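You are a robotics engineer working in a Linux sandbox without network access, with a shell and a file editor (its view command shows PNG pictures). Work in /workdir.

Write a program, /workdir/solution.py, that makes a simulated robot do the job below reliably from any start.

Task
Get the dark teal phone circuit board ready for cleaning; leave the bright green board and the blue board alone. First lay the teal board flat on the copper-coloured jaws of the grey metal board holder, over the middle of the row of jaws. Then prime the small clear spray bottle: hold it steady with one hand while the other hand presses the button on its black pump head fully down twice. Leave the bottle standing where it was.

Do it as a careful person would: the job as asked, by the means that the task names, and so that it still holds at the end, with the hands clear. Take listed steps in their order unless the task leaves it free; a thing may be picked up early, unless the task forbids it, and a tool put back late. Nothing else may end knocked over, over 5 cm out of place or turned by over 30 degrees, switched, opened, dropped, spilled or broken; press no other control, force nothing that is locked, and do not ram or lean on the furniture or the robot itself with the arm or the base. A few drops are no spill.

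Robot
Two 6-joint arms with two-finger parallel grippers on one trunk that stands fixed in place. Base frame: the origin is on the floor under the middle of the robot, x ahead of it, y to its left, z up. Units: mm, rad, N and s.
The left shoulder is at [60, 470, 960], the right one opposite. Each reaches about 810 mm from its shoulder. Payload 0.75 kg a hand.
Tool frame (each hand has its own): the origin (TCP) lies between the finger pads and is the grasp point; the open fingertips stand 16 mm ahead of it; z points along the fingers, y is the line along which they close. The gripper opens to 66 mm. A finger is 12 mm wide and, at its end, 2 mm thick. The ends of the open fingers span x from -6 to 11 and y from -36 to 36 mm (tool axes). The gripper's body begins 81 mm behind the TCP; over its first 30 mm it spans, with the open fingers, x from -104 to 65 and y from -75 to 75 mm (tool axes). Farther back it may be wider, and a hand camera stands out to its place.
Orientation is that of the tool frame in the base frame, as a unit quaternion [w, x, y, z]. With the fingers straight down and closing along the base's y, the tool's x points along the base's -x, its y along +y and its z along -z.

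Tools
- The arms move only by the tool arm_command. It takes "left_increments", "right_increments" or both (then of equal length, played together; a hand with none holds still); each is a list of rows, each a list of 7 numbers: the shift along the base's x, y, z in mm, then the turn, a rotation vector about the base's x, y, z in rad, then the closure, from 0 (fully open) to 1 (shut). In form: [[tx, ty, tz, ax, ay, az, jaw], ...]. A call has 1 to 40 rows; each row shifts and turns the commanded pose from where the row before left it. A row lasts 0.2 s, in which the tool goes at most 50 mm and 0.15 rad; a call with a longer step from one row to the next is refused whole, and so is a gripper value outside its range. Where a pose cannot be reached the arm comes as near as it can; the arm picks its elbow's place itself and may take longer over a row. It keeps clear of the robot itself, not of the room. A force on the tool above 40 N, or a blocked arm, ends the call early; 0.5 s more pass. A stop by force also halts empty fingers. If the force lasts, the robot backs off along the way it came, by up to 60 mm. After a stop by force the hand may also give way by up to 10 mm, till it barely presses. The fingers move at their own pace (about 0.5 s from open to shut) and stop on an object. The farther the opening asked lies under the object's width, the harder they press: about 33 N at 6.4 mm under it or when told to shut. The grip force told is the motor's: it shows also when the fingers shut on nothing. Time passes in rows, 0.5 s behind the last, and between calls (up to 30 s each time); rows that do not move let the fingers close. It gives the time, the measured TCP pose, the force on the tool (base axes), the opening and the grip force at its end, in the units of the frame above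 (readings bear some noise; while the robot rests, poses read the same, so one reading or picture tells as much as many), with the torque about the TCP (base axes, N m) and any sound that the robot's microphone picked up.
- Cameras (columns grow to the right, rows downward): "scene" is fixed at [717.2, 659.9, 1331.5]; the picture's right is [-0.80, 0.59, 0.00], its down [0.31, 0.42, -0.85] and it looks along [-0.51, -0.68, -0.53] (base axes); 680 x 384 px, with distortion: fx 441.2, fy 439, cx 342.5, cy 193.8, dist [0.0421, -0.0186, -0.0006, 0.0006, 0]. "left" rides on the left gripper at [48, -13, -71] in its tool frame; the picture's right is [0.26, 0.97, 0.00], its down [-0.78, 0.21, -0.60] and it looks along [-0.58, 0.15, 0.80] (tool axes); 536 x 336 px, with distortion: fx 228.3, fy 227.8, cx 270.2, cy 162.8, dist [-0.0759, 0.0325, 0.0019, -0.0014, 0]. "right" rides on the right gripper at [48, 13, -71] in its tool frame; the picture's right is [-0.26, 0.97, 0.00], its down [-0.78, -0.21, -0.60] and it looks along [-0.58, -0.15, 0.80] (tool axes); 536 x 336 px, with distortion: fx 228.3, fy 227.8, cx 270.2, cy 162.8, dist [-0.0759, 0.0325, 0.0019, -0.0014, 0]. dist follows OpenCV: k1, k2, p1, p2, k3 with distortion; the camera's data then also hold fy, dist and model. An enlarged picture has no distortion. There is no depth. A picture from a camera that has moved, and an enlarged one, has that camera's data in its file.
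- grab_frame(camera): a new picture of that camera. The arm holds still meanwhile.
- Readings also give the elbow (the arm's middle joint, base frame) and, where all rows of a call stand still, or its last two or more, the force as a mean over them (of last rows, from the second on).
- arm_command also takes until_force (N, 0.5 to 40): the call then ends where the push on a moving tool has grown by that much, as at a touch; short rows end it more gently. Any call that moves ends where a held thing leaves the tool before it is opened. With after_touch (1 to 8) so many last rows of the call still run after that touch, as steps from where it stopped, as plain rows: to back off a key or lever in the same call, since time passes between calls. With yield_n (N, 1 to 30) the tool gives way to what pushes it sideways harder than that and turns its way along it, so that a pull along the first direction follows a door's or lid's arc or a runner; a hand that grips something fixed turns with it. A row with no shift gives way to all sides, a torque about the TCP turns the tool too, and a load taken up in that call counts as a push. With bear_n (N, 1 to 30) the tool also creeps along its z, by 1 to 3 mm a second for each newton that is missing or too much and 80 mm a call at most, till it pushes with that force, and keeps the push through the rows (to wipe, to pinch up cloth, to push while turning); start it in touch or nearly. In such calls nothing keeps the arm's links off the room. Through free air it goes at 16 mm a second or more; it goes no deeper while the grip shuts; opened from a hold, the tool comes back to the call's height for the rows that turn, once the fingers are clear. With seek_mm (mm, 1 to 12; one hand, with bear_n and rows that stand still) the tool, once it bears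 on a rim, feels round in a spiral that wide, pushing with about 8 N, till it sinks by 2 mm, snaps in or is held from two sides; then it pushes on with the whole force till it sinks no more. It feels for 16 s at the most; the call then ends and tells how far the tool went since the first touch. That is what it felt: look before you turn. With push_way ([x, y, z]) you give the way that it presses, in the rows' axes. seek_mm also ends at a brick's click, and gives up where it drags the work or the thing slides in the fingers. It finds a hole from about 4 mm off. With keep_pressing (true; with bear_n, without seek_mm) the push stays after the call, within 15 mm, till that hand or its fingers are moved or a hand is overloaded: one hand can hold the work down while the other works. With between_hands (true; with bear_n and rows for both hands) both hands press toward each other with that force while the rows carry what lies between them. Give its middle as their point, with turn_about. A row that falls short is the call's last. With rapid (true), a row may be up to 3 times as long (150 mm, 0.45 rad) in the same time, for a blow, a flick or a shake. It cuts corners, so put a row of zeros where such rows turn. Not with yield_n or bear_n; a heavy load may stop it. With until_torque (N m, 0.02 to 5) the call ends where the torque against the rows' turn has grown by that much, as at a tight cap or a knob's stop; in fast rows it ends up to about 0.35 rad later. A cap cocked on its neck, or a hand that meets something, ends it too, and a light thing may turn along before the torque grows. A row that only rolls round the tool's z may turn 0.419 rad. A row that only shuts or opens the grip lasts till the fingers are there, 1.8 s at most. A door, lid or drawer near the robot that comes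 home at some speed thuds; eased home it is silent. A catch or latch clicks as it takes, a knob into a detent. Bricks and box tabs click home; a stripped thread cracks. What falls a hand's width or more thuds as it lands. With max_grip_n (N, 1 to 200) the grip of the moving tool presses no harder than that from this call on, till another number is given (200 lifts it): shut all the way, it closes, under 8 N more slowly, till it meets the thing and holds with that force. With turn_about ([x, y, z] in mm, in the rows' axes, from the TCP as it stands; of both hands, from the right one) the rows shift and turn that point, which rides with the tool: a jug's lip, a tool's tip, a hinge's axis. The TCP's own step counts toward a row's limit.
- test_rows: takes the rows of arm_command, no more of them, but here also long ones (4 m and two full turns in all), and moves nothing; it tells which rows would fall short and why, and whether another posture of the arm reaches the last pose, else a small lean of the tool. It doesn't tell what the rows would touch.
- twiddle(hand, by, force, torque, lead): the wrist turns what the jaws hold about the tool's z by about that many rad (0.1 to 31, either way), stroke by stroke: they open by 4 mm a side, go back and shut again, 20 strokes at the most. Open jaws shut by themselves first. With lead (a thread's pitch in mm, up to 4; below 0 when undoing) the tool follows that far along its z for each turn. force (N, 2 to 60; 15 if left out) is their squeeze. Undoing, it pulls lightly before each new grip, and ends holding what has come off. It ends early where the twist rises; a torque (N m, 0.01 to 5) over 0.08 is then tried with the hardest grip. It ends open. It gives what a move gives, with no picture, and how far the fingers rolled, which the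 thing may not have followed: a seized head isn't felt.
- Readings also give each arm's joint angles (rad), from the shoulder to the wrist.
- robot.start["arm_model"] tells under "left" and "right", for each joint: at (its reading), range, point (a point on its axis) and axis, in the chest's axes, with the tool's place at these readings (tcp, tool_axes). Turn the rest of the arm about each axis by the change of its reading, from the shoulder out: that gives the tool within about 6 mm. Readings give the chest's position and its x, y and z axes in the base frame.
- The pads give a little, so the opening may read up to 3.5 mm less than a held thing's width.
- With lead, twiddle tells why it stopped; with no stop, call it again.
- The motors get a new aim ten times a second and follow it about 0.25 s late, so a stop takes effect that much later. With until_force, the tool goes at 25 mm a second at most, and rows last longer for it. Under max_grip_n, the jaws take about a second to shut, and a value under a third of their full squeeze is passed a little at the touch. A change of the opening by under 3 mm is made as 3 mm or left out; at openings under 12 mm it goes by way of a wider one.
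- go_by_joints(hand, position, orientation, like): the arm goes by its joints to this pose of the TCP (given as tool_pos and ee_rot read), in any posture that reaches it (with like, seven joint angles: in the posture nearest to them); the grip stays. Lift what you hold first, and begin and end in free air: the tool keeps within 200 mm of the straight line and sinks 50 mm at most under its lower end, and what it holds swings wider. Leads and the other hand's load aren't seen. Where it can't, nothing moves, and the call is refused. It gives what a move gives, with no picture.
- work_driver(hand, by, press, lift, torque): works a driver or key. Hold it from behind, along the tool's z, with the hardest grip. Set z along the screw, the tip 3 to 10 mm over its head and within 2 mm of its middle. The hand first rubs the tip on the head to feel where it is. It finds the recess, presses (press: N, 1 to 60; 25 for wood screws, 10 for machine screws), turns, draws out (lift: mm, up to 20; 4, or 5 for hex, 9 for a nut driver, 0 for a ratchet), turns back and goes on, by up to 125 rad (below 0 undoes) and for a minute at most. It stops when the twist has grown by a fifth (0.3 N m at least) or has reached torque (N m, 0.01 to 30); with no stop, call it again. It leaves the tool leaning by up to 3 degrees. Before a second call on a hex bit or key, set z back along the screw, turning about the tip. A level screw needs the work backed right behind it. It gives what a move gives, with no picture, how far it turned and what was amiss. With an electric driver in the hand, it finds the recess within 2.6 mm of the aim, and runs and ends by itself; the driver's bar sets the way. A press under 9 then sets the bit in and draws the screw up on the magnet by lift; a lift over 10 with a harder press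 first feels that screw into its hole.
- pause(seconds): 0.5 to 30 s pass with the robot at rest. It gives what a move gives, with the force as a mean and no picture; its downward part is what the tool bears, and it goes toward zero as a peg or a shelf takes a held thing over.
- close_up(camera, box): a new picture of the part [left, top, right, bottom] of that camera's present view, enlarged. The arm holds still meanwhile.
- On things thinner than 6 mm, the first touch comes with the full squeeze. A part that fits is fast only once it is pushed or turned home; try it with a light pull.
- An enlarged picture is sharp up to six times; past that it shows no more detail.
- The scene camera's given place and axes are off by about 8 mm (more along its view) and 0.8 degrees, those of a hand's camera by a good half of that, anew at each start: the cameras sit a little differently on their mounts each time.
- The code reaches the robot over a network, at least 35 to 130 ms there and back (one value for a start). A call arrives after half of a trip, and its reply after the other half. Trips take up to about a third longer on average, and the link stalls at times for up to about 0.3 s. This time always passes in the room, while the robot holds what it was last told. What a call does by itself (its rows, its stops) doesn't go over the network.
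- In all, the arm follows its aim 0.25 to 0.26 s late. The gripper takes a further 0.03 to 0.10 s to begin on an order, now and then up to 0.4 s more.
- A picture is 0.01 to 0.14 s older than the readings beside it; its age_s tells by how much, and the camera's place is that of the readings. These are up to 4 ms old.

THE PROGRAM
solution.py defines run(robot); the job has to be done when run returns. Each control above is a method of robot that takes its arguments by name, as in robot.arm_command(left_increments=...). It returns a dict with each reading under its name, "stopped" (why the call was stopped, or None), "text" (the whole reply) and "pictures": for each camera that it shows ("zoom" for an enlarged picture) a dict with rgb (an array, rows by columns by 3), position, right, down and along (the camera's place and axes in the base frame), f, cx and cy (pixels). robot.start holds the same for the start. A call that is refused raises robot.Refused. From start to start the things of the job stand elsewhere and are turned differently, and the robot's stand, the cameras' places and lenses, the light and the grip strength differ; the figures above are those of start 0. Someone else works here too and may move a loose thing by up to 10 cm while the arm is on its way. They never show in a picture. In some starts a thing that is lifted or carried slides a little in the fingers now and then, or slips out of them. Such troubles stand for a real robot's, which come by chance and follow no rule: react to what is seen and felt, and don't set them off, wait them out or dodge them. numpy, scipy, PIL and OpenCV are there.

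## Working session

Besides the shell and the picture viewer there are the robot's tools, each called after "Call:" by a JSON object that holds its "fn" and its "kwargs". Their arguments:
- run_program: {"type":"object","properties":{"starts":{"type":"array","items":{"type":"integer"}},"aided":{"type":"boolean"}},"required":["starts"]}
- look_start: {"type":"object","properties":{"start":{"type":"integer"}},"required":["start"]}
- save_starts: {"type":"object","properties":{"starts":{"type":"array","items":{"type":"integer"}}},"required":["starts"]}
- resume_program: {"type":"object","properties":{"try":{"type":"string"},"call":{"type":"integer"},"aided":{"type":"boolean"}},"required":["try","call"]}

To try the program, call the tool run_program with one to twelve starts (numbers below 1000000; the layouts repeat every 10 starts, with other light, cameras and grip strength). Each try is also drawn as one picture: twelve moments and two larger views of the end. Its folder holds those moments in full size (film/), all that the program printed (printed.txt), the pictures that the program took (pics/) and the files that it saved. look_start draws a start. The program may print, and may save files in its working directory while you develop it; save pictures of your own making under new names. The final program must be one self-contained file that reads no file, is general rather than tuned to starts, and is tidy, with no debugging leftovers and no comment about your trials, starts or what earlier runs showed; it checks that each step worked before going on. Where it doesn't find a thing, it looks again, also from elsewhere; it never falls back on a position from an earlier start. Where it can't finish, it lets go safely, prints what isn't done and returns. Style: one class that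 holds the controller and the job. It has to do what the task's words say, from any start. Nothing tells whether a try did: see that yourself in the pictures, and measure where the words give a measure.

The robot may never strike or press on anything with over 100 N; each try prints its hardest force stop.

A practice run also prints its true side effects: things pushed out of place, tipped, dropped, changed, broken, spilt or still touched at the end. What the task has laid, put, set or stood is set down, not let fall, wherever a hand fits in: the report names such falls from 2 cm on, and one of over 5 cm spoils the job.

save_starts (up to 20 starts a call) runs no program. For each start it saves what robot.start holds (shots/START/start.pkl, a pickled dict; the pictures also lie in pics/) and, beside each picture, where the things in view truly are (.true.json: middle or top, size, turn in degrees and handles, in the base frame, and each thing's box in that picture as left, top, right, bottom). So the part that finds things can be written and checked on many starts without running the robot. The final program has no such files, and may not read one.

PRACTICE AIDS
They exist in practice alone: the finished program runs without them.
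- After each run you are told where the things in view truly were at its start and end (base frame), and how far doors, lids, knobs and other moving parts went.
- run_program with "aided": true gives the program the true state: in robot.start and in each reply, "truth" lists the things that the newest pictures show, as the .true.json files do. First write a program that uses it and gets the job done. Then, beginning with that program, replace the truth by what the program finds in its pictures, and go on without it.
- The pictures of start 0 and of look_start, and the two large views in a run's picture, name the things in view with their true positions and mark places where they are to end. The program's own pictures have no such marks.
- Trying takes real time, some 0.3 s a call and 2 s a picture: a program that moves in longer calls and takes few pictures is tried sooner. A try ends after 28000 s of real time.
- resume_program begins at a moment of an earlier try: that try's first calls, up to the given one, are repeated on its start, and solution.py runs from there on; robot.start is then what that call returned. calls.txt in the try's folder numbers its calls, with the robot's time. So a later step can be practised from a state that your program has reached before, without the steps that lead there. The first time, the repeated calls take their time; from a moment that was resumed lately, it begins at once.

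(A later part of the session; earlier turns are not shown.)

```bash
cd /workdir && cat src/b_vision.py src/z_dev.py; cat show.py build.sh
```

```text
# ---------------------------------------------------------------- pictures

def camera_pose(picture):
    axes = np.array([picture["right"], picture["down"], picture["along"]], float).T
    return pose(Rotation.from_matrix(axes).as_matrix(), picture["position"])


def make_view(picture):
    rgb = np.asarray(picture["rgb"])
    return SimpleNamespace(
        rgb=rgb, pose=camera_pose(picture),
        tone=cv2.GaussianBlur(np.sqrt(rgb.astype(np.float32) + 4), (0, 0), 0.8),
        clear=np.ones(rgb.shape[:2], np.uint8),
        focal=np.array([picture["f"], picture.get("fy", picture["f"])], float),
        centre=np.array([picture["cx"], picture["cy"]], float),
        distortion=np.array(picture.get("dist", np.zeros(5)), float))


def project(view, points):
    local = (np.asarray(points, float) - view.pose[:3, 3]) @ view.pose[:3, :3]
    depth = np.maximum(local[..., 2], 1e-3)
    x, y = local[..., 0] / depth, local[..., 1] / depth
    k1, k2, p1, p2, k3 = view.distortion
    r = np.minimum(x * x + y * y, 4)
    radial = 1 + r * (k1 + r * (k2 + r * k3))
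    ideal = np.stack([x * radial + 2 * p1 * x * y + p2 * (r + 2 * x * x),
                      y * radial + p1 * (r + 2 * y * y) + 2 * p2 * x * y], -1)
    return np.clip(ideal * view.focal + view.centre, -3e4, 3e4)


def sample(image, pixels):
    pixels = np.atleast_2d(pixels[..., 0]).astype(np.float32), np.atleast_2d(pixels[..., 1]).astype(np.float32)
    return cv2.remap(image, *pixels, cv2.INTER_LINEAR, borderMode=cv2.BORDER_REPLICATE)


def in_sight(view, pixels):
    height, width = view.clear.shape
    u, v = np.moveaxis(np.round(pixels).astype(int), -1, 0)
    inside = (u > 2) & (u < width - 3) & (v > 2) & (v < height - 3)
    return inside & (view.clear[v.clip(0, height - 1), u.clip(0, width - 1)] > 0)


def hide(view, polygon):
    """Rule out the part of the picture that a polygon in the room covers."""
    pixels = [np.round(project(view, polygon)).astype(np.int32)]
    cv2.fillPoly(view.clear, pixels, 0)
    cv2.polylines(view.clear, pixels, True, 0, max(3, round(view.focal[0] / 60)))


def pixels_per_mm(view, points):
    return view.focal[0] / np.linalg.norm(points.mean(0) - view.pose[:3, 3])


def match_edges(view, points, directions, reach):
    """For each model point: the edge found across its line, that line's normal, a weight."""
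    pixels = project(view, points)
    along = project(view, points + 0.2 * directions) - pixels
    along /= np.linalg.norm(along, axis=1, keepdims=True) + 1e-9
    normals = np.c_[-along[:, 1], along[:, 0]]
    count = int(2 * reach) + 4
    offsets = 0.5 * np.arange(-count, count + 1)
    scan = pixels[:, None] + offsets[:, None] * normals[:, None]
    before, middle, after = (sample(view.tone, scan + k * along[:, None]) for k in (-1, 0, 1))
    profile = (before + middle + after) / 3
    slope = np.linalg.norm(profile[:, 2:] - profile[:, :-2], axis=2)
    crosswise = np.linalg.norm(after - before, axis=2)[:, 2:-2] / 2
    low, peak, high, offsets = slope[:, :-2], slope[:, 1:-1], slope[:, 2:], offsets[2:-2]
    merit = np.sqrt(peak) * np.exp(-0.5 * (offsets / (0.7 * reach)) ** 2)
    merit *= (peak >= low) & (peak > high) & (crosswise < 0.6 * peak)
    best = np.arange(len(points)), merit.argmax(1)
    low, peak, high = low[best], peak[best], high[best]
    weights = np.clip((peak - 0.1) / 0.3, 0, 1) * (merit[best] > 0) * in_sight(view, pixels)
    found = offsets[best[1]] + 0.25 * (low - high) / np.minimum(low - 2 * peak + high, -1e-6)
    return pixels + np.where(weights > 0, found, 0)[:, None] * normals, normals, weights


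def fit(view, model, place, spread, reaches=(5, 4, 3, 2, 1.5, 1, 1, 0.7, 0.7), prior=None):
    """Move the model onto the picture's edges.

    spread is how far the pose may lie from the prior (shift and turn, base axes);
    reaches are the distances in mm at which edges are sought, round by round.
    """
    prior = place if prior is None else prior
    stiffness = 1 / np.asarray(spread, float) ** 2
    for reach_mm in reaches:
        points = apply(place, model.points)
        scale = pixels_per_mm(view, points)
        reach = np.clip(reach_mm * scale, 1.5, 40)
        edges, normals, weights = match_edges(view, points, model.directions @ place[:3, :3].T, reach)
        for _ in range(3):
            points = apply(place, model.points)
            pixels = project(view, points)
            misses = ((edges - pixels) * normals).sum(1)
            pull = np.stack([((project(view, points + 0.1 * axis) - pixels) * normals).sum(1) / 0.1
                             for axis in np.eye(3)], 1)
            jacobian = np.c_[pull, np.cross(points - place[:3, 3], pull)]
            noise = 0.35 * reach
            trust = weights / (1 + (misses / noise) ** 2) ** 2 / (2 * noise ** 2)
            place = stepped(place, np.linalg.solve(
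                jacobian.T @ (jacobian * trust[:, None]) + np.diag(stiffness),
                jacobian.T @ (trust * misses) + stiffness * step_between(place, prior)))
    shown = in_sight(view, pixels)
    matched = (weights * (abs(misses) < max(0.8, 0.4 * scale))).sum()
    return SimpleNamespace(pose=place, shown=shown.mean(), match=matched / max(shown.sum(), 1),
                           rank=matched / (shown.sum() + 0.25 * len(shown)))


def edge_field(tone, blur):
    """Edge direction at each pixel, as a complex number with twice its angle."""
    slope = (cv2.Sobel(tone, cv2.CV_32F, 1, 0) + 1j * cv2.Sobel(tone, cv2.CV_32F, 0, 1)) / 8
    field = (slope ** 2).sum(2) / ((abs(slope) ** 2).sum(2) + 0.3 ** 2)
    real, imaginary = (cv2.GaussianBlur(part, (0, 0), blur) for part in (field.real, field.imag))
    return real + 1j * imaginary


def ground_grid(area, level, cell):
    x, y = np.meshgrid(np.arange(area[0], area[1], cell), np.arange(area[2], area[3], cell))
    return np.dstack([x, y, np.full(x.shape, float(level))])


def peaks(scores, count, radius):
    """Row and column of the highest scores that lie well apart."""
    scores = scores.copy()
    for _ in range(count):
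        row, column = np.unravel_index(scores.argmax(), scores.shape)
        yield row, column
        scores[max(row - radius, 0):row + radius + 1, max(column - radius, 0):column + radius + 1] = -np.inf


def guess_flat(view, model, area, level, count):
    """Likely poses of a flat thing, by turning its wire over a top view of the bench."""
    cell, height = 2.0, model.points[:, 2].mean()
    fine = project(view, ground_grid(area, level + height, cell / 2))
    field = edge_field(cv2.GaussianBlur(sample(view.tone, fine), (0, 0), 0.7), 1.6)
    field = (field * in_sight(view, fine))[::2, ::2]
    size = [fft.next_fast_len(n + 50) for n in field.shape]
    spectrum = fft.fft2(field, size)
    grid = ground_grid(area, level, cell)
    sight = grid.mean((0, 1)) - view.pose[:3, 3]
    best, best_yaw = np.full(field.shape, -np.inf), np.zeros(field.shape)
    for yaw in np.radians(np.arange(0, 360, 5)):
        points, directions = model.points @ turn(UP * yaw).T, model.directions @ turn(UP * yaw).T
        flat = points[:, :2] - np.outer(points[:, 2] - height, sight[:2] / sight[2])
        columns, rows = np.round(flat / cell).astype(int).T
        template = np.zeros(size, np.complex64)
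        np.add.at(template, (rows, columns), (directions[:, 1] - 1j * directions[:, 0]) ** 2)
        scores = fft.ifft2(spectrum * fft.fft2(template).conj()).real[:best.shape[0], :best.shape[1]]
        best_yaw[scores > best] = yaw
        best = np.maximum(best, scores)
    return [pose(turn(UP * best_yaw[at]), grid[at]) for at in peaks(best, count, 3)]


def guess_bottle(view, area, level, count):
    """Likely places of the bottle: where a pump head would be dark and its outline on edges."""
    grid = ground_grid(area, level, 2.0 if area[1] - area[0] < 400 else 3.0)
    eye = view.pose[:3, 3]
    blur = max(0.8, 0.8 * pixels_per_mm(view, grid[:, 0] + 110 * UP))
    field = edge_field(view.tone, blur)
    field = np.dstack([field.real, field.imag])
    light = cv2.GaussianBlur(view.tone.max(2), (0, 0), blur)
    scores = np.zeros(grid.shape[:2])
    for row in range(0, grid.shape[0], 40):
        for column in range(0, grid.shape[1], 40):
            tile = np.s_[row:row + 40, column:column + 40]
            places = grid[tile].reshape(-1, 1, 3)
            rim = bottle_wire(eye - places.mean((0, 1)))
            points = places + rim.points[::2]
            pixels = project(view, points)
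            along = (project(view, points + 0.2 * rim.directions[::2]) - pixels) @ [1, 1j]
            edges = (sample(field, pixels) @ [1, 1j]) * (-1j * along / (abs(along) + 1e-9)).conj() ** 2
            inner = project(view, places + np.outer([95, 100, 105, 110, 121, 125, 129], UP))
            dark = np.clip((12 - sample(light, inner)) / 3, 0, 1) * in_sight(view, inner)
            score = (edges.real * in_sight(view, pixels)).mean(1) * dark.mean(1)
            scores[tile] = score.reshape(grid[tile].shape[:2])
    return [pose(place=grid[at]) for at in peaks(scores, count, 2)]


def colours_at(view, points):
    pixels = project(view, points)
    return sample(view.rgb, pixels)[0][in_sight(view, pixels)].astype(float)


def is_teal(view, board):
    """False where the board's bare spots are plainly green or blue; glare tells nothing."""
    colours = colours_at(view, apply(board, [(x, y, BOARD_FACE) for x, y in BOARD_BARE_SPOTS]))
    coloured = colours[colours[:, 1:].max(1) > 1.5 * colours[:, 0] + 5]
    if len(coloured) < 3:
        return True
    red, green, blue = np.median(coloured, axis=0)
    return 0.35 * (green - red) < blue - red < 2.5 * (green - red)


def has_black_head(view, bottle):
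    inside = np.vstack([circle(0, 0, z, 0.6 * radius) for radius, bottom, top in PUMP_HEAD
                        for z in np.linspace(bottom + 2, top - 2, 3)])
    colours = colours_at(view, apply(bottle, inside))
    black = (colours.max(1) < 115) & (np.ptp(colours, axis=1) < 24)
    return black.sum() > 0.75 * max(len(black), 20)


def guess_places(view, name, area, level, count):
    if name == "bottle":
        return guess_bottle(view, area, level, count)
    return guess_flat(view, WIRES[name], area, level, count)


def ranked_fits(view, name, guesses, spread):
    """Fits begun from the most promising guesses, the one that explains most edges first."""
    rough = [fit(view, wire_of(name, view, g), g, spread, (6, 4, 3, 2)) for g in guesses]
    fits = []
    for first, guess in sorted(zip(rough, guesses), key=lambda pair: -pair[0].rank)[:5]:
        model = wire_of(name, view, first.pose)
        fits.append(fit(view, model, first.pose, spread, (3, 2, 1.5, 1, 1, 0.7, 0.7), guess))
    return sorted(fits, key=lambda found: -found.rank)


def box_around(view, points, margin):
    """The part of the view that shows the points, or None if they lie outside it."""
    pixels = project(view, points)
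    low = np.maximum(pixels.min(0) - margin, 0)
    high = np.minimum(pixels.max(0) + margin, np.array(view.clear.shape[::-1]) - 1)
    return [int(n) for n in (*low, *high)] if (high - low).min() > 20 else None




# ======================= development harness (not part of the final program)
import pickle, traceback, time
np.set_printoptions(precision=1, suppress=True, linewidth=200)
LOG, NOTES, MOVES = [], [], []
_ranked, _fit = ranked_fits, fit
def note(*a):
    NOTES.append(' '.join(str(x) for x in a))
def pz(T): return '%s/%s' % (T[:3, 3].round(1), np.degrees(Rotation.from_matrix(T[:3, :3]).as_rotvec()).round(1))
def dz(a, b):
    s = step_between(a, b); return '%s/%s' % (s[:3].round(1), np.degrees(s[3:]).round(1))
def ranked_fits(view, name, guesses, spread, *a, **k):
    out = _ranked(view, name, guesses, spread, *a, **k)
    LOG[-1]['fits'].append(dict(name=name, guess=guesses[0], pose=out[0].pose, match=out[0].match, shown=out[0].shown, clear=np.packbits(view.clear), others=[(f.pose, f.rank) for f in out]))
    note('  #%d' % (len(LOG) - 1), LOG[-1]['cam'], name, 'n', len(guesses), 'match %.2f shown %.2f' % (out[0].match, out[0].shown), pz(out[0].pose), 'd', dz(guesses[0], out[0].pose) if len(guesses) < 15 else [round(float(f.rank), 2) for f in out])
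    return out
class Spy:
    def __init__(s, robot): s.r = robot; s.start = robot.start; s.Refused = robot.Refused; s.n = 0; s.truth = None
    def __getattr__(s, k):
        def f(**a):
            s.n += 1; r = getattr(s.r, k)(**a)
            if 'left_tool_pos' in r:
                s.last = r
                extra = [l for l in r['text'].split('\n') if l and not l.startswith(('stops so far', 'stopped in', 't:', 'left_', 'right_', 'chest', 'left joints', 'right joints', 'truth'))]
                if k in ('arm_command', 'go_by_joints') and (extra or r['stopped']): note('   !', s.n, k, r['t'], r['stopped'], extra, 'F', r['left_contact_force'], r['right_contact_force'], 'at', r['left_tool_pos'], r['right_tool_pos'])
            if r.get('pictures'): s.pic = list(r['pictures'].values())[0]
            if r.get('truth') is not None: s.truth = r['truth']
            return r
        return f
class Dev(Job):
    last = property(lambda self: getattr(self.robot, '__dict__').get('last', {'t': 0}))
    def follow(self, hand, path, *a, **k):
        arm = self.arms[hand]; w0 = arm.wind.copy(); t0 = self.last['t']
        reply = super().follow(hand, path, *a, **k); path = np.array(path)
        MOVES.append(dict(hand=hand, path=path, w0=w0, w1=arm.wind.copy(), end=solve(arm, arm.tool, arm.angles), t0=t0, t=self.last['t'], call=self.robot.n, slack=SLACK))
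        note('   c%d t%.1f' % (self.robot.n, self.last['t']), hand, 'rows', len(path), 'at', arm.tool[:3, 3].round(1), 'err', dz(forward(arm, path[-1])[0], arm.tool), 'F', np.array(self.last[hand + '_contact_force']))
        return reply
    def grip(self, hand, *a, **k):
        super().grip(hand, *a, **k); note(' grip c%d' % self.robot.n, hand, a, 'w', self.arms[hand].opening, self.last[hand + '_grip_force'], 'at', self.arms[hand].tool[:3, 3].round(1))
    def look(self, camera, *a, **k):
        v = super().look(camera, *a, **k); arm = self.arms.get(camera)
        LOG.append(dict(cam=camera, pic=self.robot.pic, pose=v.pose.copy(), tool=arm.tool.copy() if arm else None, opening=arm.opening if arm else None, fits=[], call=self.robot.n, truth=getattr(self.robot, 'truth', None), given=arm.given_mount if arm else None))
        return v
    def calibrate(self, hand):
        arm = self.arms[hand]; m = arm.mount_match; n = len(LOG); super().calibrate(hand)
        if len(LOG) > n: note(' calib #%d' % n, hand, 'match %.2f' % arm.mount_match, dz(arm.given_mount, arm.mount))
    def plan_board(self):
        p = super().plan_board(); note(' plan', p.hand, 'lean', np.degrees(np.arcsin(p.grip[0, 2])).round(), 'toolx', p.grip[0, 0].round(), 'end', p.seat[0, 0].round()); return p
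    def check_load(self):
        try: super().check_load()
        finally:
            if self.load: note(' load w', self.arms[self.load.hand].opening, 'tips in board', apply(inverse(self.load.pose), [[TIP_X, y, TIP_Z] for y in (-25, 25)]).ravel(), 'lean', np.degrees(np.arcsin(inverse(self.load.pose)[0, 2])).round(1))
    def let_go(self):
        import sys
        if sys.exc_info()[0]: note(' RECOVER', traceback.format_exc().strip().split('\n')[-1], [f.name for f in traceback.extract_tb(sys.exc_info()[2])][1:5])
        super().let_go()
    def plan_pinch(self, grip):
        r = super().plan_pinch(grip); note(' pinch', (r[0] @ inverse(grip))[:2, 3], r[1:]); return r
    def board_lies_well(self, plan):
        r = super().board_lies_well(plan); seat = inverse(self.places['holder']) @ self.places['board']
        note(' SEAT', r, seat[:3, 3], 'tilt %.1f yaw %.1f' % (np.degrees(tilt_of(seat)), np.degrees(np.arcsin(seat[1, 0])))); return r
    def press_button(self, plan):
        note(' PRESS top', (self.places['bottle'] @ plan.press)[:3, 3], 'elbow %.2f' % self.arms[plan.presser].angles[2], 'lean %.0f' % np.degrees(np.arccos(-plan.press[2, 2]))); super().press_button(plan)
def run(robot):
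    job = Dev(Spy(robot))
    try: job.run()
    except Exception: traceback.print_exc(); note(traceback.format_exc())
    finally:
        pickle.dump(LOG, open('log.pkl', 'wb')); pickle.dump(MOVES, open('moves.pkl', 'wb')); open('notes.txt', 'w').write('\n'.join(NOTES) + '\n')
"""show.py RUN idx...  -> pics/a.png with fitted wires"""
import sys
from tools import *
from core import *
def view_of(e):
    v=make_view(e['pic']); v.pose=e['pose']
    if e['fits']: v.clear=np.unpackbits(e['fits'][-1]['clear'])[:v.clear.size].reshape(v.clear.shape)
    return v
def draw(e,k=None,wires=True):
    v=view_of(e); im=v.rgb.copy()
    cs,_=cv2.findContours((1-v.clear).astype(np.uint8),cv2.RETR_LIST,cv2.CHAIN_APPROX_SIMPLE); cv2.drawContours(im,cs,-1,(0,160,255),1)
    for f in e['fits'] if wires else []:
        if f['name'] in BOUNDS:
            for p in project(v,apply(f['pose'],wire_of(f['name'],v,f['pose']).points)): cv2.circle(im,tuple(np.round(p).astype(int)),0,(255,0,0),-1)
    cv2.putText(im,f"#{k} "+' '.join('%.2f'%f['match'] for f in e['fits']),(25,14),0,0.5,(255,255,0),1)
    return im
if __name__=='__main__':
    L=load(sys.argv[1]); idx=[int(a) for a in sys.argv[2:]] or range(len(L))
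    ims=[draw(L[k],k) for k in idx]; ims=[cv2.resize(i,(536,round(i.shape[0]*536/i.shape[1])),interpolation=cv2.INTER_AREA) for i in ims]
    sheet(ims,'pics/a.png',cols=3 if len(ims)<10 else 4,scale=1 if len(ims)<10 else 0.8)
#!/bin/sh
cd /workdir
cat src/a_models.py src/b_vision.py src/c_arm.py src/d_job.py > core.py
if [ "$1" = final ]; then cp core.py solution.py; else cat core.py src/z_dev.py $2 > solution.py; fi
python3 -m py_compile solution.py && wc -l solution.py
```

View /workdir/runs/014_start30/film.png

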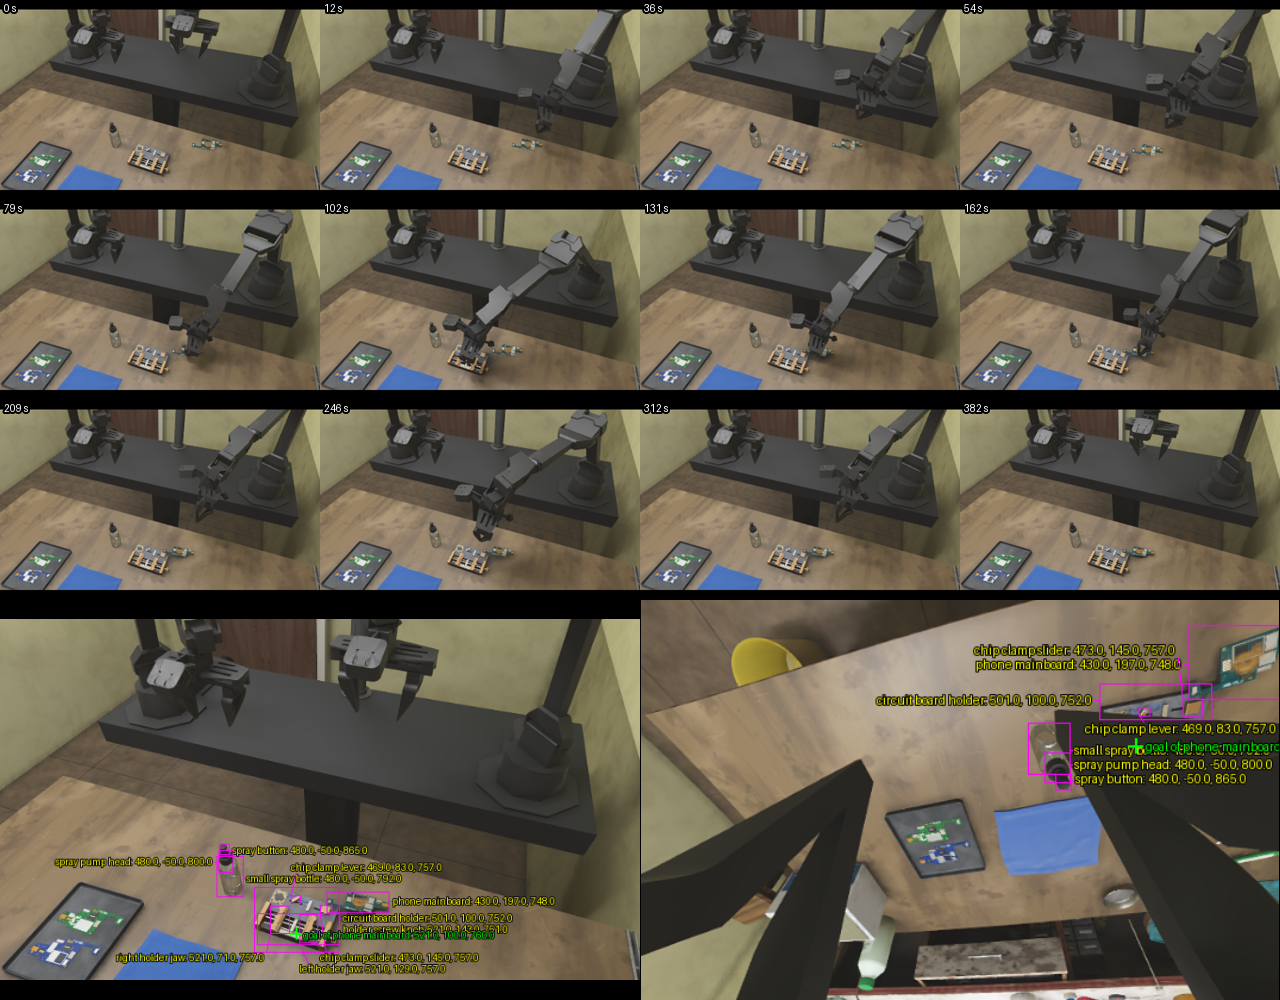

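```bash
cd /workdir && cat src/exp1.py src/exp2.py; python3 - <<'E'
import re,glob,numpy as np
rows=[]
for f in sorted(glob.glob('runs/01[1-4]_start*/notes.txt')):
    L=open(f).read().split('\n'); press=False
    for i,l in enumerate(L):
        if 'PRESS' in l: press=True
        m=re.match(r'\s+c\d+ t\S+ (\w+) rows (\d+) at \[(.*?)\] err \[(.*?)\].* F \[(.*?)\]',l)
        if m and not press:
            at,err,F=[np.array(m.group(k).split(),float) for k in (3,4,5)]
            nxt=[k for k in (1,2) if i+k<len(L) and L[i+k].startswith(' grip') and '(0, 20' in L[i+k]]
            rows.append((f,at,err,F,nxt[0] if nxt else 0))
free=np.array([r[3] for r in rows if r[1][2]>790 and r[4]==0])
print(len(free),'free z pct',np.percentile(free[:,2],[50,90,99,100]),'norm',np.percentile(np.linalg.norm(free,axis=1),[50,90,99,100]))
for r in rows:
    if r[4]: print(r[0][5:17],3-r[4],r[1],r[2],r[3],np.linalg.norm(r[3]).round())
E
```

```text
def _press(self, plan, from_side):
    hand, arm = plan.presser, self.arms[plan.presser]
    pts = apply(from_side, corners(-14, 14, -14, 14, 88, 145))
    def shot(tag):
        self.look(plan.helper, pts); LOG[-1]['tag'] = tag; LOG[-1]['bottle'] = from_side
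        note('  shot #%d' % (len(LOG) - 1), tag, 'presser', dz(top, arm.tool), 'F', np.array(self.last[hand + '_contact_force']), 'helper', dz(h0, self.arms[plan.helper].tool), np.array(self.last[plan.helper + '_contact_force']))
    top = self.places['bottle'] @ plan.press; h0 = self.arms[plan.helper].tool
    shot('before')
    self.move(hand, top, 1.0, 2); shot('touch')
    for k in range(9):
        self.play(hand, [[0, 0, -2, 0, 0, 0]] * 2 + [[0] * 6]); shot('down %d' % (4 * k + 4))
        if abs(self.last[hand + '_contact_force'][2]) > 30: break
    self.play(hand, [[0, 0, 8, 0, 0, 0]] * ((k + 2) // 2 + 2)); arm.wind[:] = 0; shot('up')
    self.approach(hand, 'bottle', plan.press, (8,)); top = self.places['bottle'] @ plan.press
    self.move(hand, top, 1.0, 2); shot('touch')
    self.play(hand, [[0] * 6] * 5, bear_n=25); shot('bear')
    self.play(hand, [[0] * 6] * 5, bear_n=25); shot('bear')
    self.move(hand, backed(top, 15), 3); shot('up')
Dev.press = _press
Dev.run = lambda self: self.attempt(self.prime_bottle, 1)
def _run(self):
    out=[]
    eye=self.cameras['scene'].pose[:3,3]
    p=np.array([400,260,960.]); los=(p+[0,0,80]-eye); los/=np.linalg.norm(los)
    z=-UP-los*(-UP@los); z/=np.linalg.norm(z)
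    for axes in (np.c_[np.cross(los,z),los,z], np.c_[los,np.cross(z,los),z]):
        T=pose(axes,p)
        try: self.travel('left',T); self.move('left',T)
        except Exception as e: print(e); continue
        v=self.look('scene',apply(self.arms['left'].tool,corners(-125,80,-80,80,-200,20)))
        out.append((self.robot.pic,self.arms['left'].tool))
    pickle.dump(out,open('side.pkl','wb'))
Dev.run=_run
449 free z pct [-1.3    7.72   9.516 18.6  ] norm [14.70170058 25.76039548 32.9848092  35.67646283]
012_start20/ 1 [354.1 296.  758. ] [-0.3 -0.5  1.9] [-0.4  1.8  8.8] 9.0
012_start20/ 2 [355.1 295.6 757.9] [ 0.7 -0.9  1.8] [-4.6  1.2 17.5] 18.0
012_start21/ 1 [513.7 238.9 756.1] [-1.3  1.   1.9] [-17.9  10.7   9.8] 23.0
012_start21/ 2 [515.9 237.8 756.3] [ 0.8 -0.1  2.1] [-21.6  12.8  13.4] 28.0
012_start23/ 1 [282.7 233.8 756.2] [-0.4 -0.   1.5] [ 1.1  1.5 10.5] 11.0
012_start23/ 2 [282.9 233.6 756.1] [-0.2 -0.2  1.4] [ 2.3  0.9 18.3] 18.0
012_start25/ 1 [458.  243.7 756.9] [0.5 0.7 2.9] [ 3.3 -0.3  5.1] 6.0
012_start25/ 2 [457.9 243.4 756.2] [0.4 0.4 2.2] [-9.7  6.4  9.8] 15.0
012_start27/ 1 [311.8 276.1 756.4] [0.9 0.2 1.3] [-4.7  2.3 12.6] 14.0
012_start27/ 2 [311.8 276.  756.4] [0.8 0.1 1.3] [-10.9  10.4  15.1] 21.0
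014_start21/ 1 [577.7 185.8 756.7] [ 0.7 -1.4  2.8] [ 6.3 -1.9  5. ] 8.0
014_start21/ 2 [577.1 186.4 756. ] [ 0.1 -0.8  2.1] [-15.5   7.6   5.4] 18.0
014_start25/ 1 [504.3 196.4 759.4] [0.3 0.9 2.3] [-7.7  3.7 10.4] 13.0
014_start25/ 2 [504.6 196.  759.3] [0.6 0.6 2.2] [-16.9  12.6  12. ] 24.0
014_start27/ 1 [311.7 276.4 756.5] [0.7 0.2 1.6] [ 1.3  2.3 12. ] 12.0
014_start27/ 2 [311.7 276.3 756.5] [0.7 0.2 1.6] [ 0.   4.8 17.1] 18.0
014_start30/ 1 [408.2 231.3 758.1] [-0.4  0.5  1.9] [-14.5   9.7  11.7] 21.0
014_start30/ 2 [408.8 231.4 758.3] [0.2 0.6 2.1] [-21.8  14.5  16.4] 31.0
014_start30/ 1 [407.  232.  758.4] [-2.   1.4  2.1] [-16.9  12.5  17. ] 27.0
014_start30/ 2 [408.1 231.6 758.5] [-0.9  1.1  2.2] [-17.3  12.2  22.7] 31.0
```

```bash
cd /workdir && for s in 25 27 21; do echo == $s; sed -n '/PRESS/,$p' runs/014_start$s/notes.txt | cut -c1-170 | head -50; done
```

```text
== 25
 PRESS top [ 479.1 -102.6  889.1] elbow 0.98 lean 6
   c103 t169.0 right rows 3 at [ 479.4 -103.7  891.4] err [ 0.3 -1.1 -0.7]/[-0.1  0.3  0.1] F [2.7 2.2 5.1]
   c104 t170.2 right rows 3 at [ 478.6 -104.2  888. ] err [1.4 0.5 1.1]/[ 0.1 -0.6  0.1] F [ 9.7  8.5 10.5]
   c105 t171.4 right rows 3 at [ 478.6 -104.4  886.9] err [2.6 0.1 4. ]/[ 0.1 -0.8  0.1] F [11.3  8.9 12.2]
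   c106 t172.5 right rows 3 at [ 478.9 -104.1  886.4] err [4.  0.  7.5]/[ 0.2 -1.4  0.2] F [11.3  7.7 14.1]
   ! 107 arm_command 173.7 None ['heard: click'] F [8.2, -12.2, -4.5] [13.5, 8.6, 16.9] at [476.3, -108.2, 822.9] [478.7, -104.1, 885.4]
   c107 t173.7 right rows 3 at [ 478.7 -104.1  885.4] err [ 5.3 -0.1 10.5]/[ 0.7 -1.6 -0.1] F [13.5  8.6 16.9]
   c108 t174.9 right rows 3 at [ 478.8 -104.1  884.6] err [ 6.7 -0.1 13.7]/[ 0.7 -2.1 -0. ] F [12.2  8.6 18.5]
   c109 t176.0 right rows 3 at [ 478.7 -104.2  883.8] err [ 7.9 -0.3 16.9]/[ 0.7 -2.4 -0.1] F [10.6  8.  20. ]
   c110 t177.2 right rows 3 at [ 478.7 -104.3  883.8] err [ 9.2 -0.5 20.8]/[ 1.2 -2.6 -0.3] F [ 7.7  3.2 22. ]
   c111 t178.4 right rows 3 at [ 478.9 -104.2  883.8] err [10.8 -0.6 24.8]/[ 1.3 -3.1 -0.2] F [-0.7 -5.2 22.2]
   c112 t179.5 right rows 3 at [ 479.  -104.1  883.9] err [12.4 -0.6 28.8]/[ 1.7 -3.5 -0.3] F [ 8.2  2.5 27. ]
   c113 t181.3 right rows 6 at [ 481.  -100.4  907.4] err [2.3 2.9 6.4]/[ 0.4 -0.9  0.3] F [-7.4 -6.8 -5.9]
   c114 t182.5 right rows 3 at [ 477.2 -104.3  893.6] err [-1.5 -1.  -7.4]/[-0.3  0.7 -0.2] F [3.1 3.  5.7]
   c115 t183.7 right rows 3 at [ 479.4 -102.3  899. ] err [ 0.7  1.  -2. ]/[-0.3  0.  -0.2] F [ 3.7  2.8 -6. ]
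   c116 t184.8 right rows 3 at [ 478.8 -102.9  902. ] err [0.1 0.4 1. ]/[ 0.  -0.3 -0.2] F [19.8 17.3 -0.2]
  #41 right bottle n 7 match 0.79 shown 0.94 [ 475.6 -105.2  739.9]/[-1.1  3.  10.5] d [-0.7 -0.4 -1.2]/[-0.3  0.8 10.5]
 PRESS top [ 479.7 -101.4  887.8] elbow 0.97 lean 6
   c118 t186.4 right rows 3 at [ 478.7 -103.8  892.4] err [-1.  -2.4  1.6]/[0.1 0.1 0.4] F [3.4 4.  4.6]
   c119 t187.5 right rows 3 at [ 478.8 -100.5  890.8] err [-0.9  0.9  0. ]/[ 0.  -0.  -0.1] F [-17.9 -15.5  -2.8]
   c120 t188.7 right rows 3 at [ 477.7 -101.5  887.8] err [-0.3  1.2  1.3]/[ 0.5  0.1 -0.1] F [11.8 11.4 10.7]
   c121 t189.9 right rows 3 at [ 478.1 -101.   886.4] err [-0.2  3.   3.9]/[ 0.7 -0.3 -0.2] F [13.1 11.5 12.9]
   ! 122 arm_command 191.0 None ['heard: click'] F [9.7, -12.1, -5.7] [-7.4, -5.9, 7.9] at [477.1, -107.7, 822.9] [478.0, -101.0, 886.0]
   c122 t191.0 right rows 3 at [ 478. -101.  886.] err [-0.3  4.9  7.6]/[ 1.1 -0.5 -0.1] F [-7.4 -5.9  7.9]
   c123 t192.2 right rows 3 at [ 478.1 -101.3  885. ] err [-0.2  6.4 10.7]/[ 1.3 -0.8 -0. ] F [11.2 12.9 16.5]
   c124 t193.4 right rows 3 at [ 478.  -101.4  884.5] err [-0.2  7.9 14.2]/[ 1.6 -0.8  0.1] F [10.5 13.7 18.4]
   c125 t194.5 right rows 3 at [ 477.8 -101.6  884.3] err [-0.4  9.2 18. ]/[ 2.  -1.   0.1] F [-5.7 -0.5 17. ]
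   c126 t195.7 right rows 3 at [ 477.8 -101.4  883.7] err [-0.6 10.8 21.4]/[ 2.4 -1.1  0.1] F [ 8.2 11.6 21.5]
   c127 t196.9 right rows 3 at [ 478.  -101.3  883.7] err [-0.5 12.4 25.3]/[ 2.5 -1.4  0.3] F [ 7.6 12.1 25.7]
   c128 t198.6 right rows 6 at [481.6 -99.4 907.4] err [2.4 2.8 7.7]/[ 0.5 -0.4 -0.2] F [-3.7 -2.9 -4.3]
   c129 t200.2 right rows 5 at [ 479.5 -103.3  937.1] err [ -0.4  -1.1 -10.2]/[-0.7  0.8  0.1] F [-0.4  1.4 -7.6]
 grip c130 right (66.0,) w 65.9 0.0 at [ 479.5 -103.3  937.3]
 grip c131 left (66.0,) w 65.9 0.1 at [ 477.8 -107.2  823.3]
   c132 t206.3 left rows 11 at [405.7 -17.1 858.6] err [-2.  -3.5  8.5]/[-0.3 -0.2 -0.1] F [  9.6 -13.4 -11.9]
  #42 right bottle n 7 match 0.94 shown 1.00 [ 474.6 -104.3  738.5]/[-0.5  2.3  5.1] d [-2.3 -0.7 -1.4]/[0.2 0.1 5.1]
   c134 t208.3 right rows 5 at [ 465.5 -116.8  957.5] err [ 1.4 -0.2  2.5]/[ 0.2 -0.1 -0. ] F [19.9 17.6  4. ]
   c136 t212.3 right rows 4 at [ 327.2 -133.6 1054.8] err [-0.7 -0.3 -1.3]/[-0.   0.3 -0.2] F [ 3.8  5.1 -3.5]
 plan left lean 25.0 toolx 1.0 end 1.0
   c137 t216.2 left rows 10 at [405.2 -17.4 953.3] err [-0.5 -0.3 -1.7]/[ 0.2 -0.  -0.1] F [ -1.9   2.2 -10.6]
   c139 t221.1 left rows 8 at [521.4  83.8 877.9] err [-0.7  1.9 -2.2]/[0.3 0.4 0.2] F [-21.   14.4   0.2]
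  #43 left board n 25 match 0.46 shown 1.00 [524.8  47.5 765.9]/[ -3.8  -2.8 -88.7] d [0.37, 0.37, 0.37, 0.19, 0.19]
  #44 left board n 13 match 0.58 shown 1.00 [524.3  47.6 764.6]/[  0.2  -3.8 -88.5] d [-0.5  0.1 -1.3]/[ 2.  -3.1  0.3]
 plan left lean 25.0 toolx 1.0 end 1.0
  #45 left holder n 25 match 0.78 shown 0.61 [524.5  48.  737.6]/[  2.    0.  -89.4] d [0.55, 0.55, 0.44, 0.32, 0.24]
  #46 left holder n 13 match 0.72 shown 0.64 [524.2  48.3 737.4]/[  1.5  -0.5 -89.2] d [-0.4  0.3 -0.2]/[-0.7 -0.   0.2]
  #47 left board n 13 match 0.64 shown 1.00 [524.3  47.6 764.8]/[  1.9  -3.9 -88.7] d [ 0.  -0.   0.2]/[ 1.  -1.2 -0.1]
 SEAT True [ 0.4  0.7 27.4] tilt 3.2 yaw 0.5
   c145 t227.4 left rows 9 at [506.2  93.6 952.6] err [-0.1 -2.7 -2.4]/[-0.2  0.1 -0.5] F [-1.9  0.5 -9.1]
   c147 t230.4 left rows 4 at [ 328.1  131.2 1026.5] err [-1.4  0.6 -0.9]/[ 0.5  0.3 -0.3] F [  8.5 -10.4  -0.6]
== 27
 PRESS top [368.8 -43.5 894.9] elbow 1.14 lean 0
   c84 t137.7 right rows 3 at [367.6 -43.9 899.4] err [-1.2 -0.4  1.5]/[ 0.1  0.1 -0.1] F [4.7 5.2 5.9]
   c85 t138.9 right rows 3 at [368.9 -43.4 899. ] err [0.1 0.1 1.1]/[ 0.1 -0.2 -0.1] F [-12.  -17.3   0.4]
   c86 t140.2 right rows 3 at [368.4 -43.9 895.8] err [0.9 1.5 0.9]/[ 0.3 -0.2  0. ] F [2.1 3.5 5.5]
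   c87 t141.4 right rows 3 at [367.9 -44.4 894.6] err [1.3 2.4 3.8]/[ 0.6 -0.4  0. ] F [0.  0.2 6.1]
   c88 t142.6 right rows 3 at [368.  -44.3 892.3] err [1.8 3.3 5.5]/[ 1.1 -0.7  0. ] F [11.6 18.  14.8]
   c89 t143.8 right rows 3 at [367.6 -44.4 891.9] err [1.9 4.2 9.1]/[ 1.3 -0.9 -0. ] F [-1.7  0.3 10.4]
   ! 90 arm_command 145.1 None ['heard: click'] F [4.1, -5.9, -2.4] [10.3, 14.9, 18.1] at [377.7, -57.3, 818.8] [367.8, -44.3, 891.5]
   c90 t145.1 right rows 3 at [367.8 -44.3 891.5] err [ 2.3  5.2 12.7]/[ 1.6 -1.  -0. ] F [10.3 14.9 18.1]
   c91 t146.3 right rows 3 at [367.8 -44.3 890.7] err [ 2.6  6.2 15.9]/[ 1.9 -1.1  0.1] F [ 6.9 10.7 17.8]
   c92 t147.5 right rows 3 at [367.7 -44.2 889.8] err [ 2.9  7.3 19. ]/[ 2.5 -1.3  0.1] F [10.3 16.2 21.4]
   c93 t148.8 right rows 3 at [367.6 -44.1 889.3] err [ 3.   8.5 22.5]/[ 2.7 -1.8  0.2] F [ 4.1  7.9 20. ]
   c94 t150.0 right rows 3 at [367.6 -43.8 889. ] err [ 3.2 10.1 26.2]/[ 3.2 -2.   0.2] F [11.  17.5 26.5]
   c95 t151.2 right rows 3 at [367.8 -43.7 888.9] err [ 3.6 11.8 30.1]/[ 3.9 -2.5  0.2] F [ 8.3 14.9 28.3]
   c96 t153.1 right rows 6 at [372.3 -43.9 912.3] err [3.2 0.3 5.4]/[ 0.7 -0.6  0.1] F [-6.  -7.3 -7. ]
   c97 t154.3 right rows 3 at [366.2 -42.7 902.3] err [-2.9  1.5 -4.6]/[-0.3  0.4  0.1] F [2.6 0.8 4.7]
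   c98 t155.6 right rows 3 at [367.3 -46.1 900.5] err [-1.8 -1.9 -6.4]/[-0.8  0.4  0. ] F [ 7.  11.  -4.9]
   c99 t156.8 right rows 3 at [370.9 -43.6 907. ] err [1.8 0.6 0.1]/[ 0.2 -0.1 -0.1] F [-0.6  1.  -8.1]
  #33 right bottle n 7 match 0.83 shown 0.95 [369.1 -34.1 747.2]/[4.5 0.5 0.1] d [2.1 2.4 0.2]/[ 1.  -0.8  0. ]
 PRESS top [369.3 -43.3 894.9] elbow 1.14 lean 0
   c101 t158.4 right rows 3 at [368.6 -42.3 900.6] err [-0.7  1.   2.7]/[ 0.4 -0.2 -0.1] F [5.9 4.9 5.7]
   c102 t159.7 right rows 3 at [369.5 -43.5 899.7] err [ 0.2 -0.2  1.8]/[ 0.3 -0.1 -0.2] F [-14.2 -17.9  -3.6]
   c103 t160.9 right rows 3 at [367.4 -46.4 895.4] err [-0.3 -1.5  0.4]/[-0.2 -0.1  0.3] F [2.3 4.3 5.6]
   c104 t162.2 right rows 3 at [368.7 -44.4 894.1] err [ 0.4 -0.9  3. ]/[ 0.1 -0.2  0.4] F [3.2 4.2 7.3]
   c105 t163.4 right rows 3 at [369.2 -43.5 892.5] err [1.7 0.6 5.4]/[ 0.5 -0.7  0.5] F [10.  13.9 13.6]
   c106 t164.6 right rows 3 at [368.8 -44.  892. ] err [2.5 1.6 8.9]/[ 1.1 -0.9  0.4] F [ 3.1  3.3 11.2]
   ! 107 arm_command 165.9 None ['heard: click'] F [3.5, -6.2, -2.4] [13.0, 16.7, 16.9] at [378.0, -57.2, 819.0] [368.4, -44.3, 891.3]
   c107 t165.9 right rows 3 at [368.4 -44.3 891.3] err [ 3.   2.4 12.2]/[ 1.6 -1.3  0.5] F [13.  16.7 16.9]
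   c108 t167.1 right rows 3 at [368.4 -44.3 890.9] err [ 3.5  3.2 15.9]/[ 1.8 -1.5  0.5] F [ 9.4 14.2 19.4]
   c109 t168.3 right rows 3 at [368.4 -44.4 890.5] err [ 4.   3.9 19.5]/[ 2.  -1.6  0.5] F [ 9.6 12.1 21.7]
   c110 t169.6 right rows 3 at [368.6 -44.2 889.1] err [ 4.7  4.8 22. ]/[ 2.4 -1.9  0.5] F [10.3 14.3 24.3]
   c111 t170.8 right rows 3 at [368.6 -44.3 889.1] err [ 5.4  5.6 26. ]/[ 2.9 -2.2  0.4] F [ 6.9 10.6 24.8]
   c112 t172.0 right rows 3 at [368.8 -44.2 889. ] err [ 6.3  6.5 29.9]/[ 3.3 -2.7  0.4] F [-2.  -1.2 24.5]
   c113 t173.8 right rows 6 at [371.9 -46.1 911.1] err [ 2.4 -2.1  4.2]/[ 0.3 -0.4  0.2] F [-4.6 -4.4 -7.2]
   c114 t175.5 right rows 5 at [371.6 -47.1 945.5] err [-0.9  1.6 -5.5]/[-0.5  0.4  0.1] F [-0.6 -1.1 -9. ]
 grip c115 right (66.0,) w 65.5 0.0 at [372.5 -47.  950.4]
 grip c116 left (66.0,) w 66.0 0.2 at [378.2 -57.1 819.1]
   c117 t181.4 left rows 11 at [313.   35.2 859.7] err [ 1.  -2.2  7.8]/[-0.3 -0.1  0.1] F [  5.9 -10.  -11.4]
  #34 right bottle n 7 match 0.91 shown 1.00 [366.8 -32.1 744.2]/[ 3.7  1.4 -0.1] d [-0.6  4.2 -2.9]/[ 0.2  0.1 -0.1]
   c120 t185.9 right rows 5 at [ 345.   -76.5 1027.3] err [-0.3  1.   0.8]/[-0.1 -0.1 -0.2] F [ 6.7  8.4 -2.5]
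 plan left lean 0.0 toolx -1.0 end -1.0
   c121 t189.6 left rows 10 at [313.8  34.7 951.4] err [ 0.9 -0.5 -3.6]/[-0.1  0.   0.4] F [ -0.4   2.2 -12.2]
   c123 t195.1 left rows 8 at [421.4  80.5 885.6] err [-1.5  0.4  3.4]/[-0.1 -0.  -0. ] F [-7.1  7.2  2.9]
  #35 left board n 25 match 0.83 shown 0.98 [424.7 100.5 767.3]/[ 0.7  0.2 83.2] d [0.66, 0.66, 0.66, 0.66, 0.28]
  #36 left board n 13 match 0.96 shown 0.99 [424.5 100.8 766.6]/[ 1.7 -0.8 83.4] d [-0.2  0.2 -0.8]/[ 1.2 -0.1  0.2]
 plan left lean 0.0 toolx -1.0 end -1.0
  #37 left holder n 25 match 0.82 shown 0.57 [423.5 102.5 740.8]/[  0.4   1.1 -96.6] d [0.57, 0.57, 0.39, 0.38, 0.33]
  #38 left holder n 13 match 0.78 shown 0.56 [423.4 102.6 741.4]/[  0.6   0.6 -96.5] d [-0.1  0.1  0.6]/[-0.3 -0.5  0.1]
  #39 left board n 13 match 0.96 shown 0.99 [424.5 100.8 766.5]/[ 1.7 -0.9 83.4] d [ 0.  0. -0.]/[ 0.1 -0.1 -0. ]
 SEAT True [ 1.4  1.3 25.1] tilt 1.1 yaw 0.1
== 21
 PRESS top [432.6 -97.6 889.1] elbow 1.07 lean 0
   c99 t148.8 right rows 3 at [432.6 -98.2 891.8] err [-0.  -0.6 -0.3]/[ 0.1  0.1 -0. ] F [1.7 3.2 6.1]
   c100 t150.0 right rows 3 at [431.5 -99.1 886.5] err [ 0.5  0.3 -1.1]/[ 0.4 -0.4  0.1] F [13.7 15.1 10.8]
   c101 t151.2 right rows 3 at [431.6 -99.2 885.7] err [0.9 0.2 2.1]/[ 0.5 -0.6  0. ] F [1.1 1.9 8.6]
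   c102 t152.4 right rows 3 at [432.  -98.9 885.7] err [1.8 0.5 6.1]/[ 0.5 -0.9  0. ] F [ 8.6  9.5 14.3]
   ! 103 arm_command 153.6 None ['heard: click'] F [3.4, -4.7, -4.2] [13.4, 12.8, 16.7] at [429.5, -109.7, 812.4] [432.2, -98.9, 884.0]
   c103 t153.6 right rows 3 at [432.2 -98.9 884. ] err [2.9 0.9 8.4]/[ 0.9 -1.1  0.1] F [13.4 12.8 16.7]
   c104 t154.7 right rows 3 at [432.  -98.9 883.4] err [ 3.7  1.2 11.8]/[ 1.2 -1.7  0.2] F [11.8 12.  17.2]
   c105 t155.9 right rows 3 at [432.1 -98.9 883.4] err [ 4.7  1.5 15.8]/[ 1.3 -1.8  0.1] F [ 8.8  8.  18.4]
   c106 t157.1 right rows 3 at [432.3 -98.8 883.1] err [ 6.   1.9 19.5]/[ 1.8 -2.2  0.1] F [ 1.1 -0.7 19.8]
   c107 t158.2 right rows 3 at [432.2 -98.9 883.1] err [ 7.1  2.3 23.5]/[ 2.2 -2.8  0.1] F [12.2 11.3 24.7]
   c108 t159.4 right rows 3 at [432.2 -98.9 883.1] err [ 8.3  2.7 27.5]/[ 2.3 -3.1  0.1] F [ 7.7  6.7 27. ]
   c109 t161.3 right rows 6 at [432.5 -97.2 902.7] err [ 0.4 -0.3  1.7]/[ 0.4 -0.4  0. ] F [-3.2 -4.1 -6.2]
   c110 t162.4 right rows 3 at [431.4 -97.6 898.2] err [-0.7 -0.7 -2.8]/[-0.3  0.2  0.1] F [-15.  -16.2  -2.7]
   c111 t163.6 right rows 3 at [432.6 -94.9 904.1] err [0.5 2.  3.1]/[ 0.2  0.  -0.4] F [-0.4  0.5 -4.6]
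   c112 t164.8 right rows 3 at [431.6 -98.6 897.6] err [-0.5 -1.7 -3.4]/[-0.1  0.2  0.2] F [17.  18.3 -0.6]
  #42 right bottle n 7 match 0.69 shown 0.92 [ 440.7 -107.5  741.2]/[-3.3 -2.4  4.6] d [ 0.7  1.8 -0.5]/[0.2 0.1 4.6]
 PRESS top [433.  -96.8 888.6] elbow 1.08 lean 0
   c114 t166.3 right rows 3 at [433.3 -99.1 893.9] err [ 0.3 -2.3  2.3]/[-0.3 -0.3  0.2] F [4.1 2.7 5.3]
   c115 t167.5 right rows 3 at [432.5 -95.  890.4] err [-0.5  1.8 -1.2]/[ 0.2  0.  -0.3] F [ -8.7 -10.1   1.9]
   c116 t168.7 right rows 3 at [431.3 -97.7 888. ] err [0.5 0.9 1.9]/[ 0.3 -0.2 -0.1] F [ 0.3 -1.5  2.9]
   c117 t169.9 right rows 3 at [431.4 -97.6 887.8] err [0.4 1.6 5.6]/[ 0.5 -0.1 -0.2] F [ 5.2  6.8 10.2]
   ! 118 arm_command 171.1 None ['heard: click'] F [4.4, -4.2, -4.3] [7.5, 8.9, 14.1] at [429.7, -109.5, 812.6] [431.7, -97.2, 885.3]
   c118 t171.1 right rows 3 at [431.7 -97.2 885.3] err [0.6 2.8 7. ]/[ 0.9 -0.5 -0.1] F [ 7.5  8.9 14.1]
   c119 t172.2 right rows 3 at [431.6 -97.4 883.6] err [0.8 3.7 9.2]/[ 1.3 -0.7 -0.1] F [10.7 11.8 17.2]
   c120 t173.4 right rows 3 at [431.5 -97.4 883.8] err [ 0.8  4.7 13.3]/[ 1.4 -0.8 -0.2] F [-3.  -2.9 15.2]
   c121 t174.6 right rows 3 at [431.7 -97.3 883.2] err [ 1.1  5.8 16.6]/[ 1.9 -0.9 -0.2] F [ 8.2 11.1 20.9]
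   c122 t175.8 right rows 3 at [431.8 -97.2 883.3] err [ 1.4  7.  20.6]/[ 2.1 -1.1 -0.2] F [ 6.4  9.1 23.3]
   c123 t177.0 right rows 3 at [431.8 -97.  883.3] err [ 1.8  8.4 24.5]/[ 2.5 -1.6  0. ] F [ 7.8 12.8 26.7]
   c124 t178.8 right rows 6 at [434.5 -93.9 905.4] err [2.  2.1 4.8]/[ 0.4 -0.2  0. ] F [-5.8 -3.4 -7. ]
   c125 t180.3 right rows 5 at [432.1 -91.3 936.9] err [-0.6  0.3 -8.4]/[-0.5  0.3 -0. ] F [ 0.1 -0.5 -8.3]
 grip c126 right (66.0,) w 65.7 0.1 at [432.2 -91.2 939.6]
 grip c127 left (66.0,) w 65.9 0.0 at [ 429.2 -110.3  813.2]
   c128 t186.0 left rows 11 at [366.4 -18.8 857.6] err [ 1.4 -4.3 11. ]/[-0.8 -0.3 -0.2] F [  8.  -12.2 -10.2]
  #43 right bottle n 7 match 0.93 shown 1.00 [ 443.  -109.8  738.3]/[-3.5 -2.4 -0.3] d [ 2.7 -1.4 -2.9]/[ 0.1 -0.1 -0.3]
   c130 t187.8 right rows 4 at [ 418.5 -105.2  955.5] err [ 0.6 -0.   0.5]/[-0.1 -0.2  0. ] F [17.4 18.9  3.3]
   c132 t191.6 right rows 4 at [ 325.3 -138.5 1026.6] err [-1.1  0.  -0.9]/[-0.  -0.  -0.2] F [11.9 12.5  3.2]
 plan left lean -15.0 toolx 1.0 end -1.0
   c133 t195.2 left rows 10 at [365.8 -20.1 954. ] err [-0.5 -1.3 -1. ]/[ 0.1 -0.1  0.3] F [ -0.1   2.6 -10.9]
   c135 t200.3 left rows 8 at [472.9  98.6 874.7] err [-1.1  1.7  1.2]/[-0.1 -0.1 -0.2] F [ 2.6 -3.   5.7]
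  #44 left board n 25 match 0.69 shown 1.00 [472.5  57.1 761.5]/[ 3.3 -3.3 90.2] d [0.55, 0.55, 0.55, 0.42, 0.34]
  #45 left board n 13 match 0.87 shown 1.00 [472.8  56.6 761. ]/[ 2.9 -2.7 90.4] d [ 0.3 -0.5 -0.5]/[-0.7  0.1  0.1]
 plan left lean -15.0 toolx 1.0 end -1.0
  #46 left holder n 25 match 0.76 shown 0.50 [472.   56.  735.2]/[  2.4   1.4 -90.1] d [0.5, 0.5, 0.39, 0.31, 0.29]
  #47 left holder n 13 match 0.75 shown 0.51 [472.2  56.  735.5]/[  2.4   1.3 -90. ] d [0.3 0.1 0.3]/[-0.1 -0.1  0. ]
  #48 left board n 13 match 0.87 shown 1.00 [472.8  56.7 761. ]/[ 3.1 -2.4 90.4] d [-0.   0.1  0. ]/[-0.1  0.3  0. ]
 SEAT True [-1.8  0.9 25.5] tilt 1.6 yaw -0.4
   c141 t206.6 left rows 9 at [476.   97.3 953. ] err [ 3.1 -1.3 -2. ]/[0.  0.1 0.1] F [-2.9  3.2 -8.5]
   c143 t210.1 left rows 4 at [ 304.5  182.5 1107.1] err [ 0.3  0.1 -1.1]/[ 0.3 -0.2  0.3] F [ 10.  -10.7   3.6]
```

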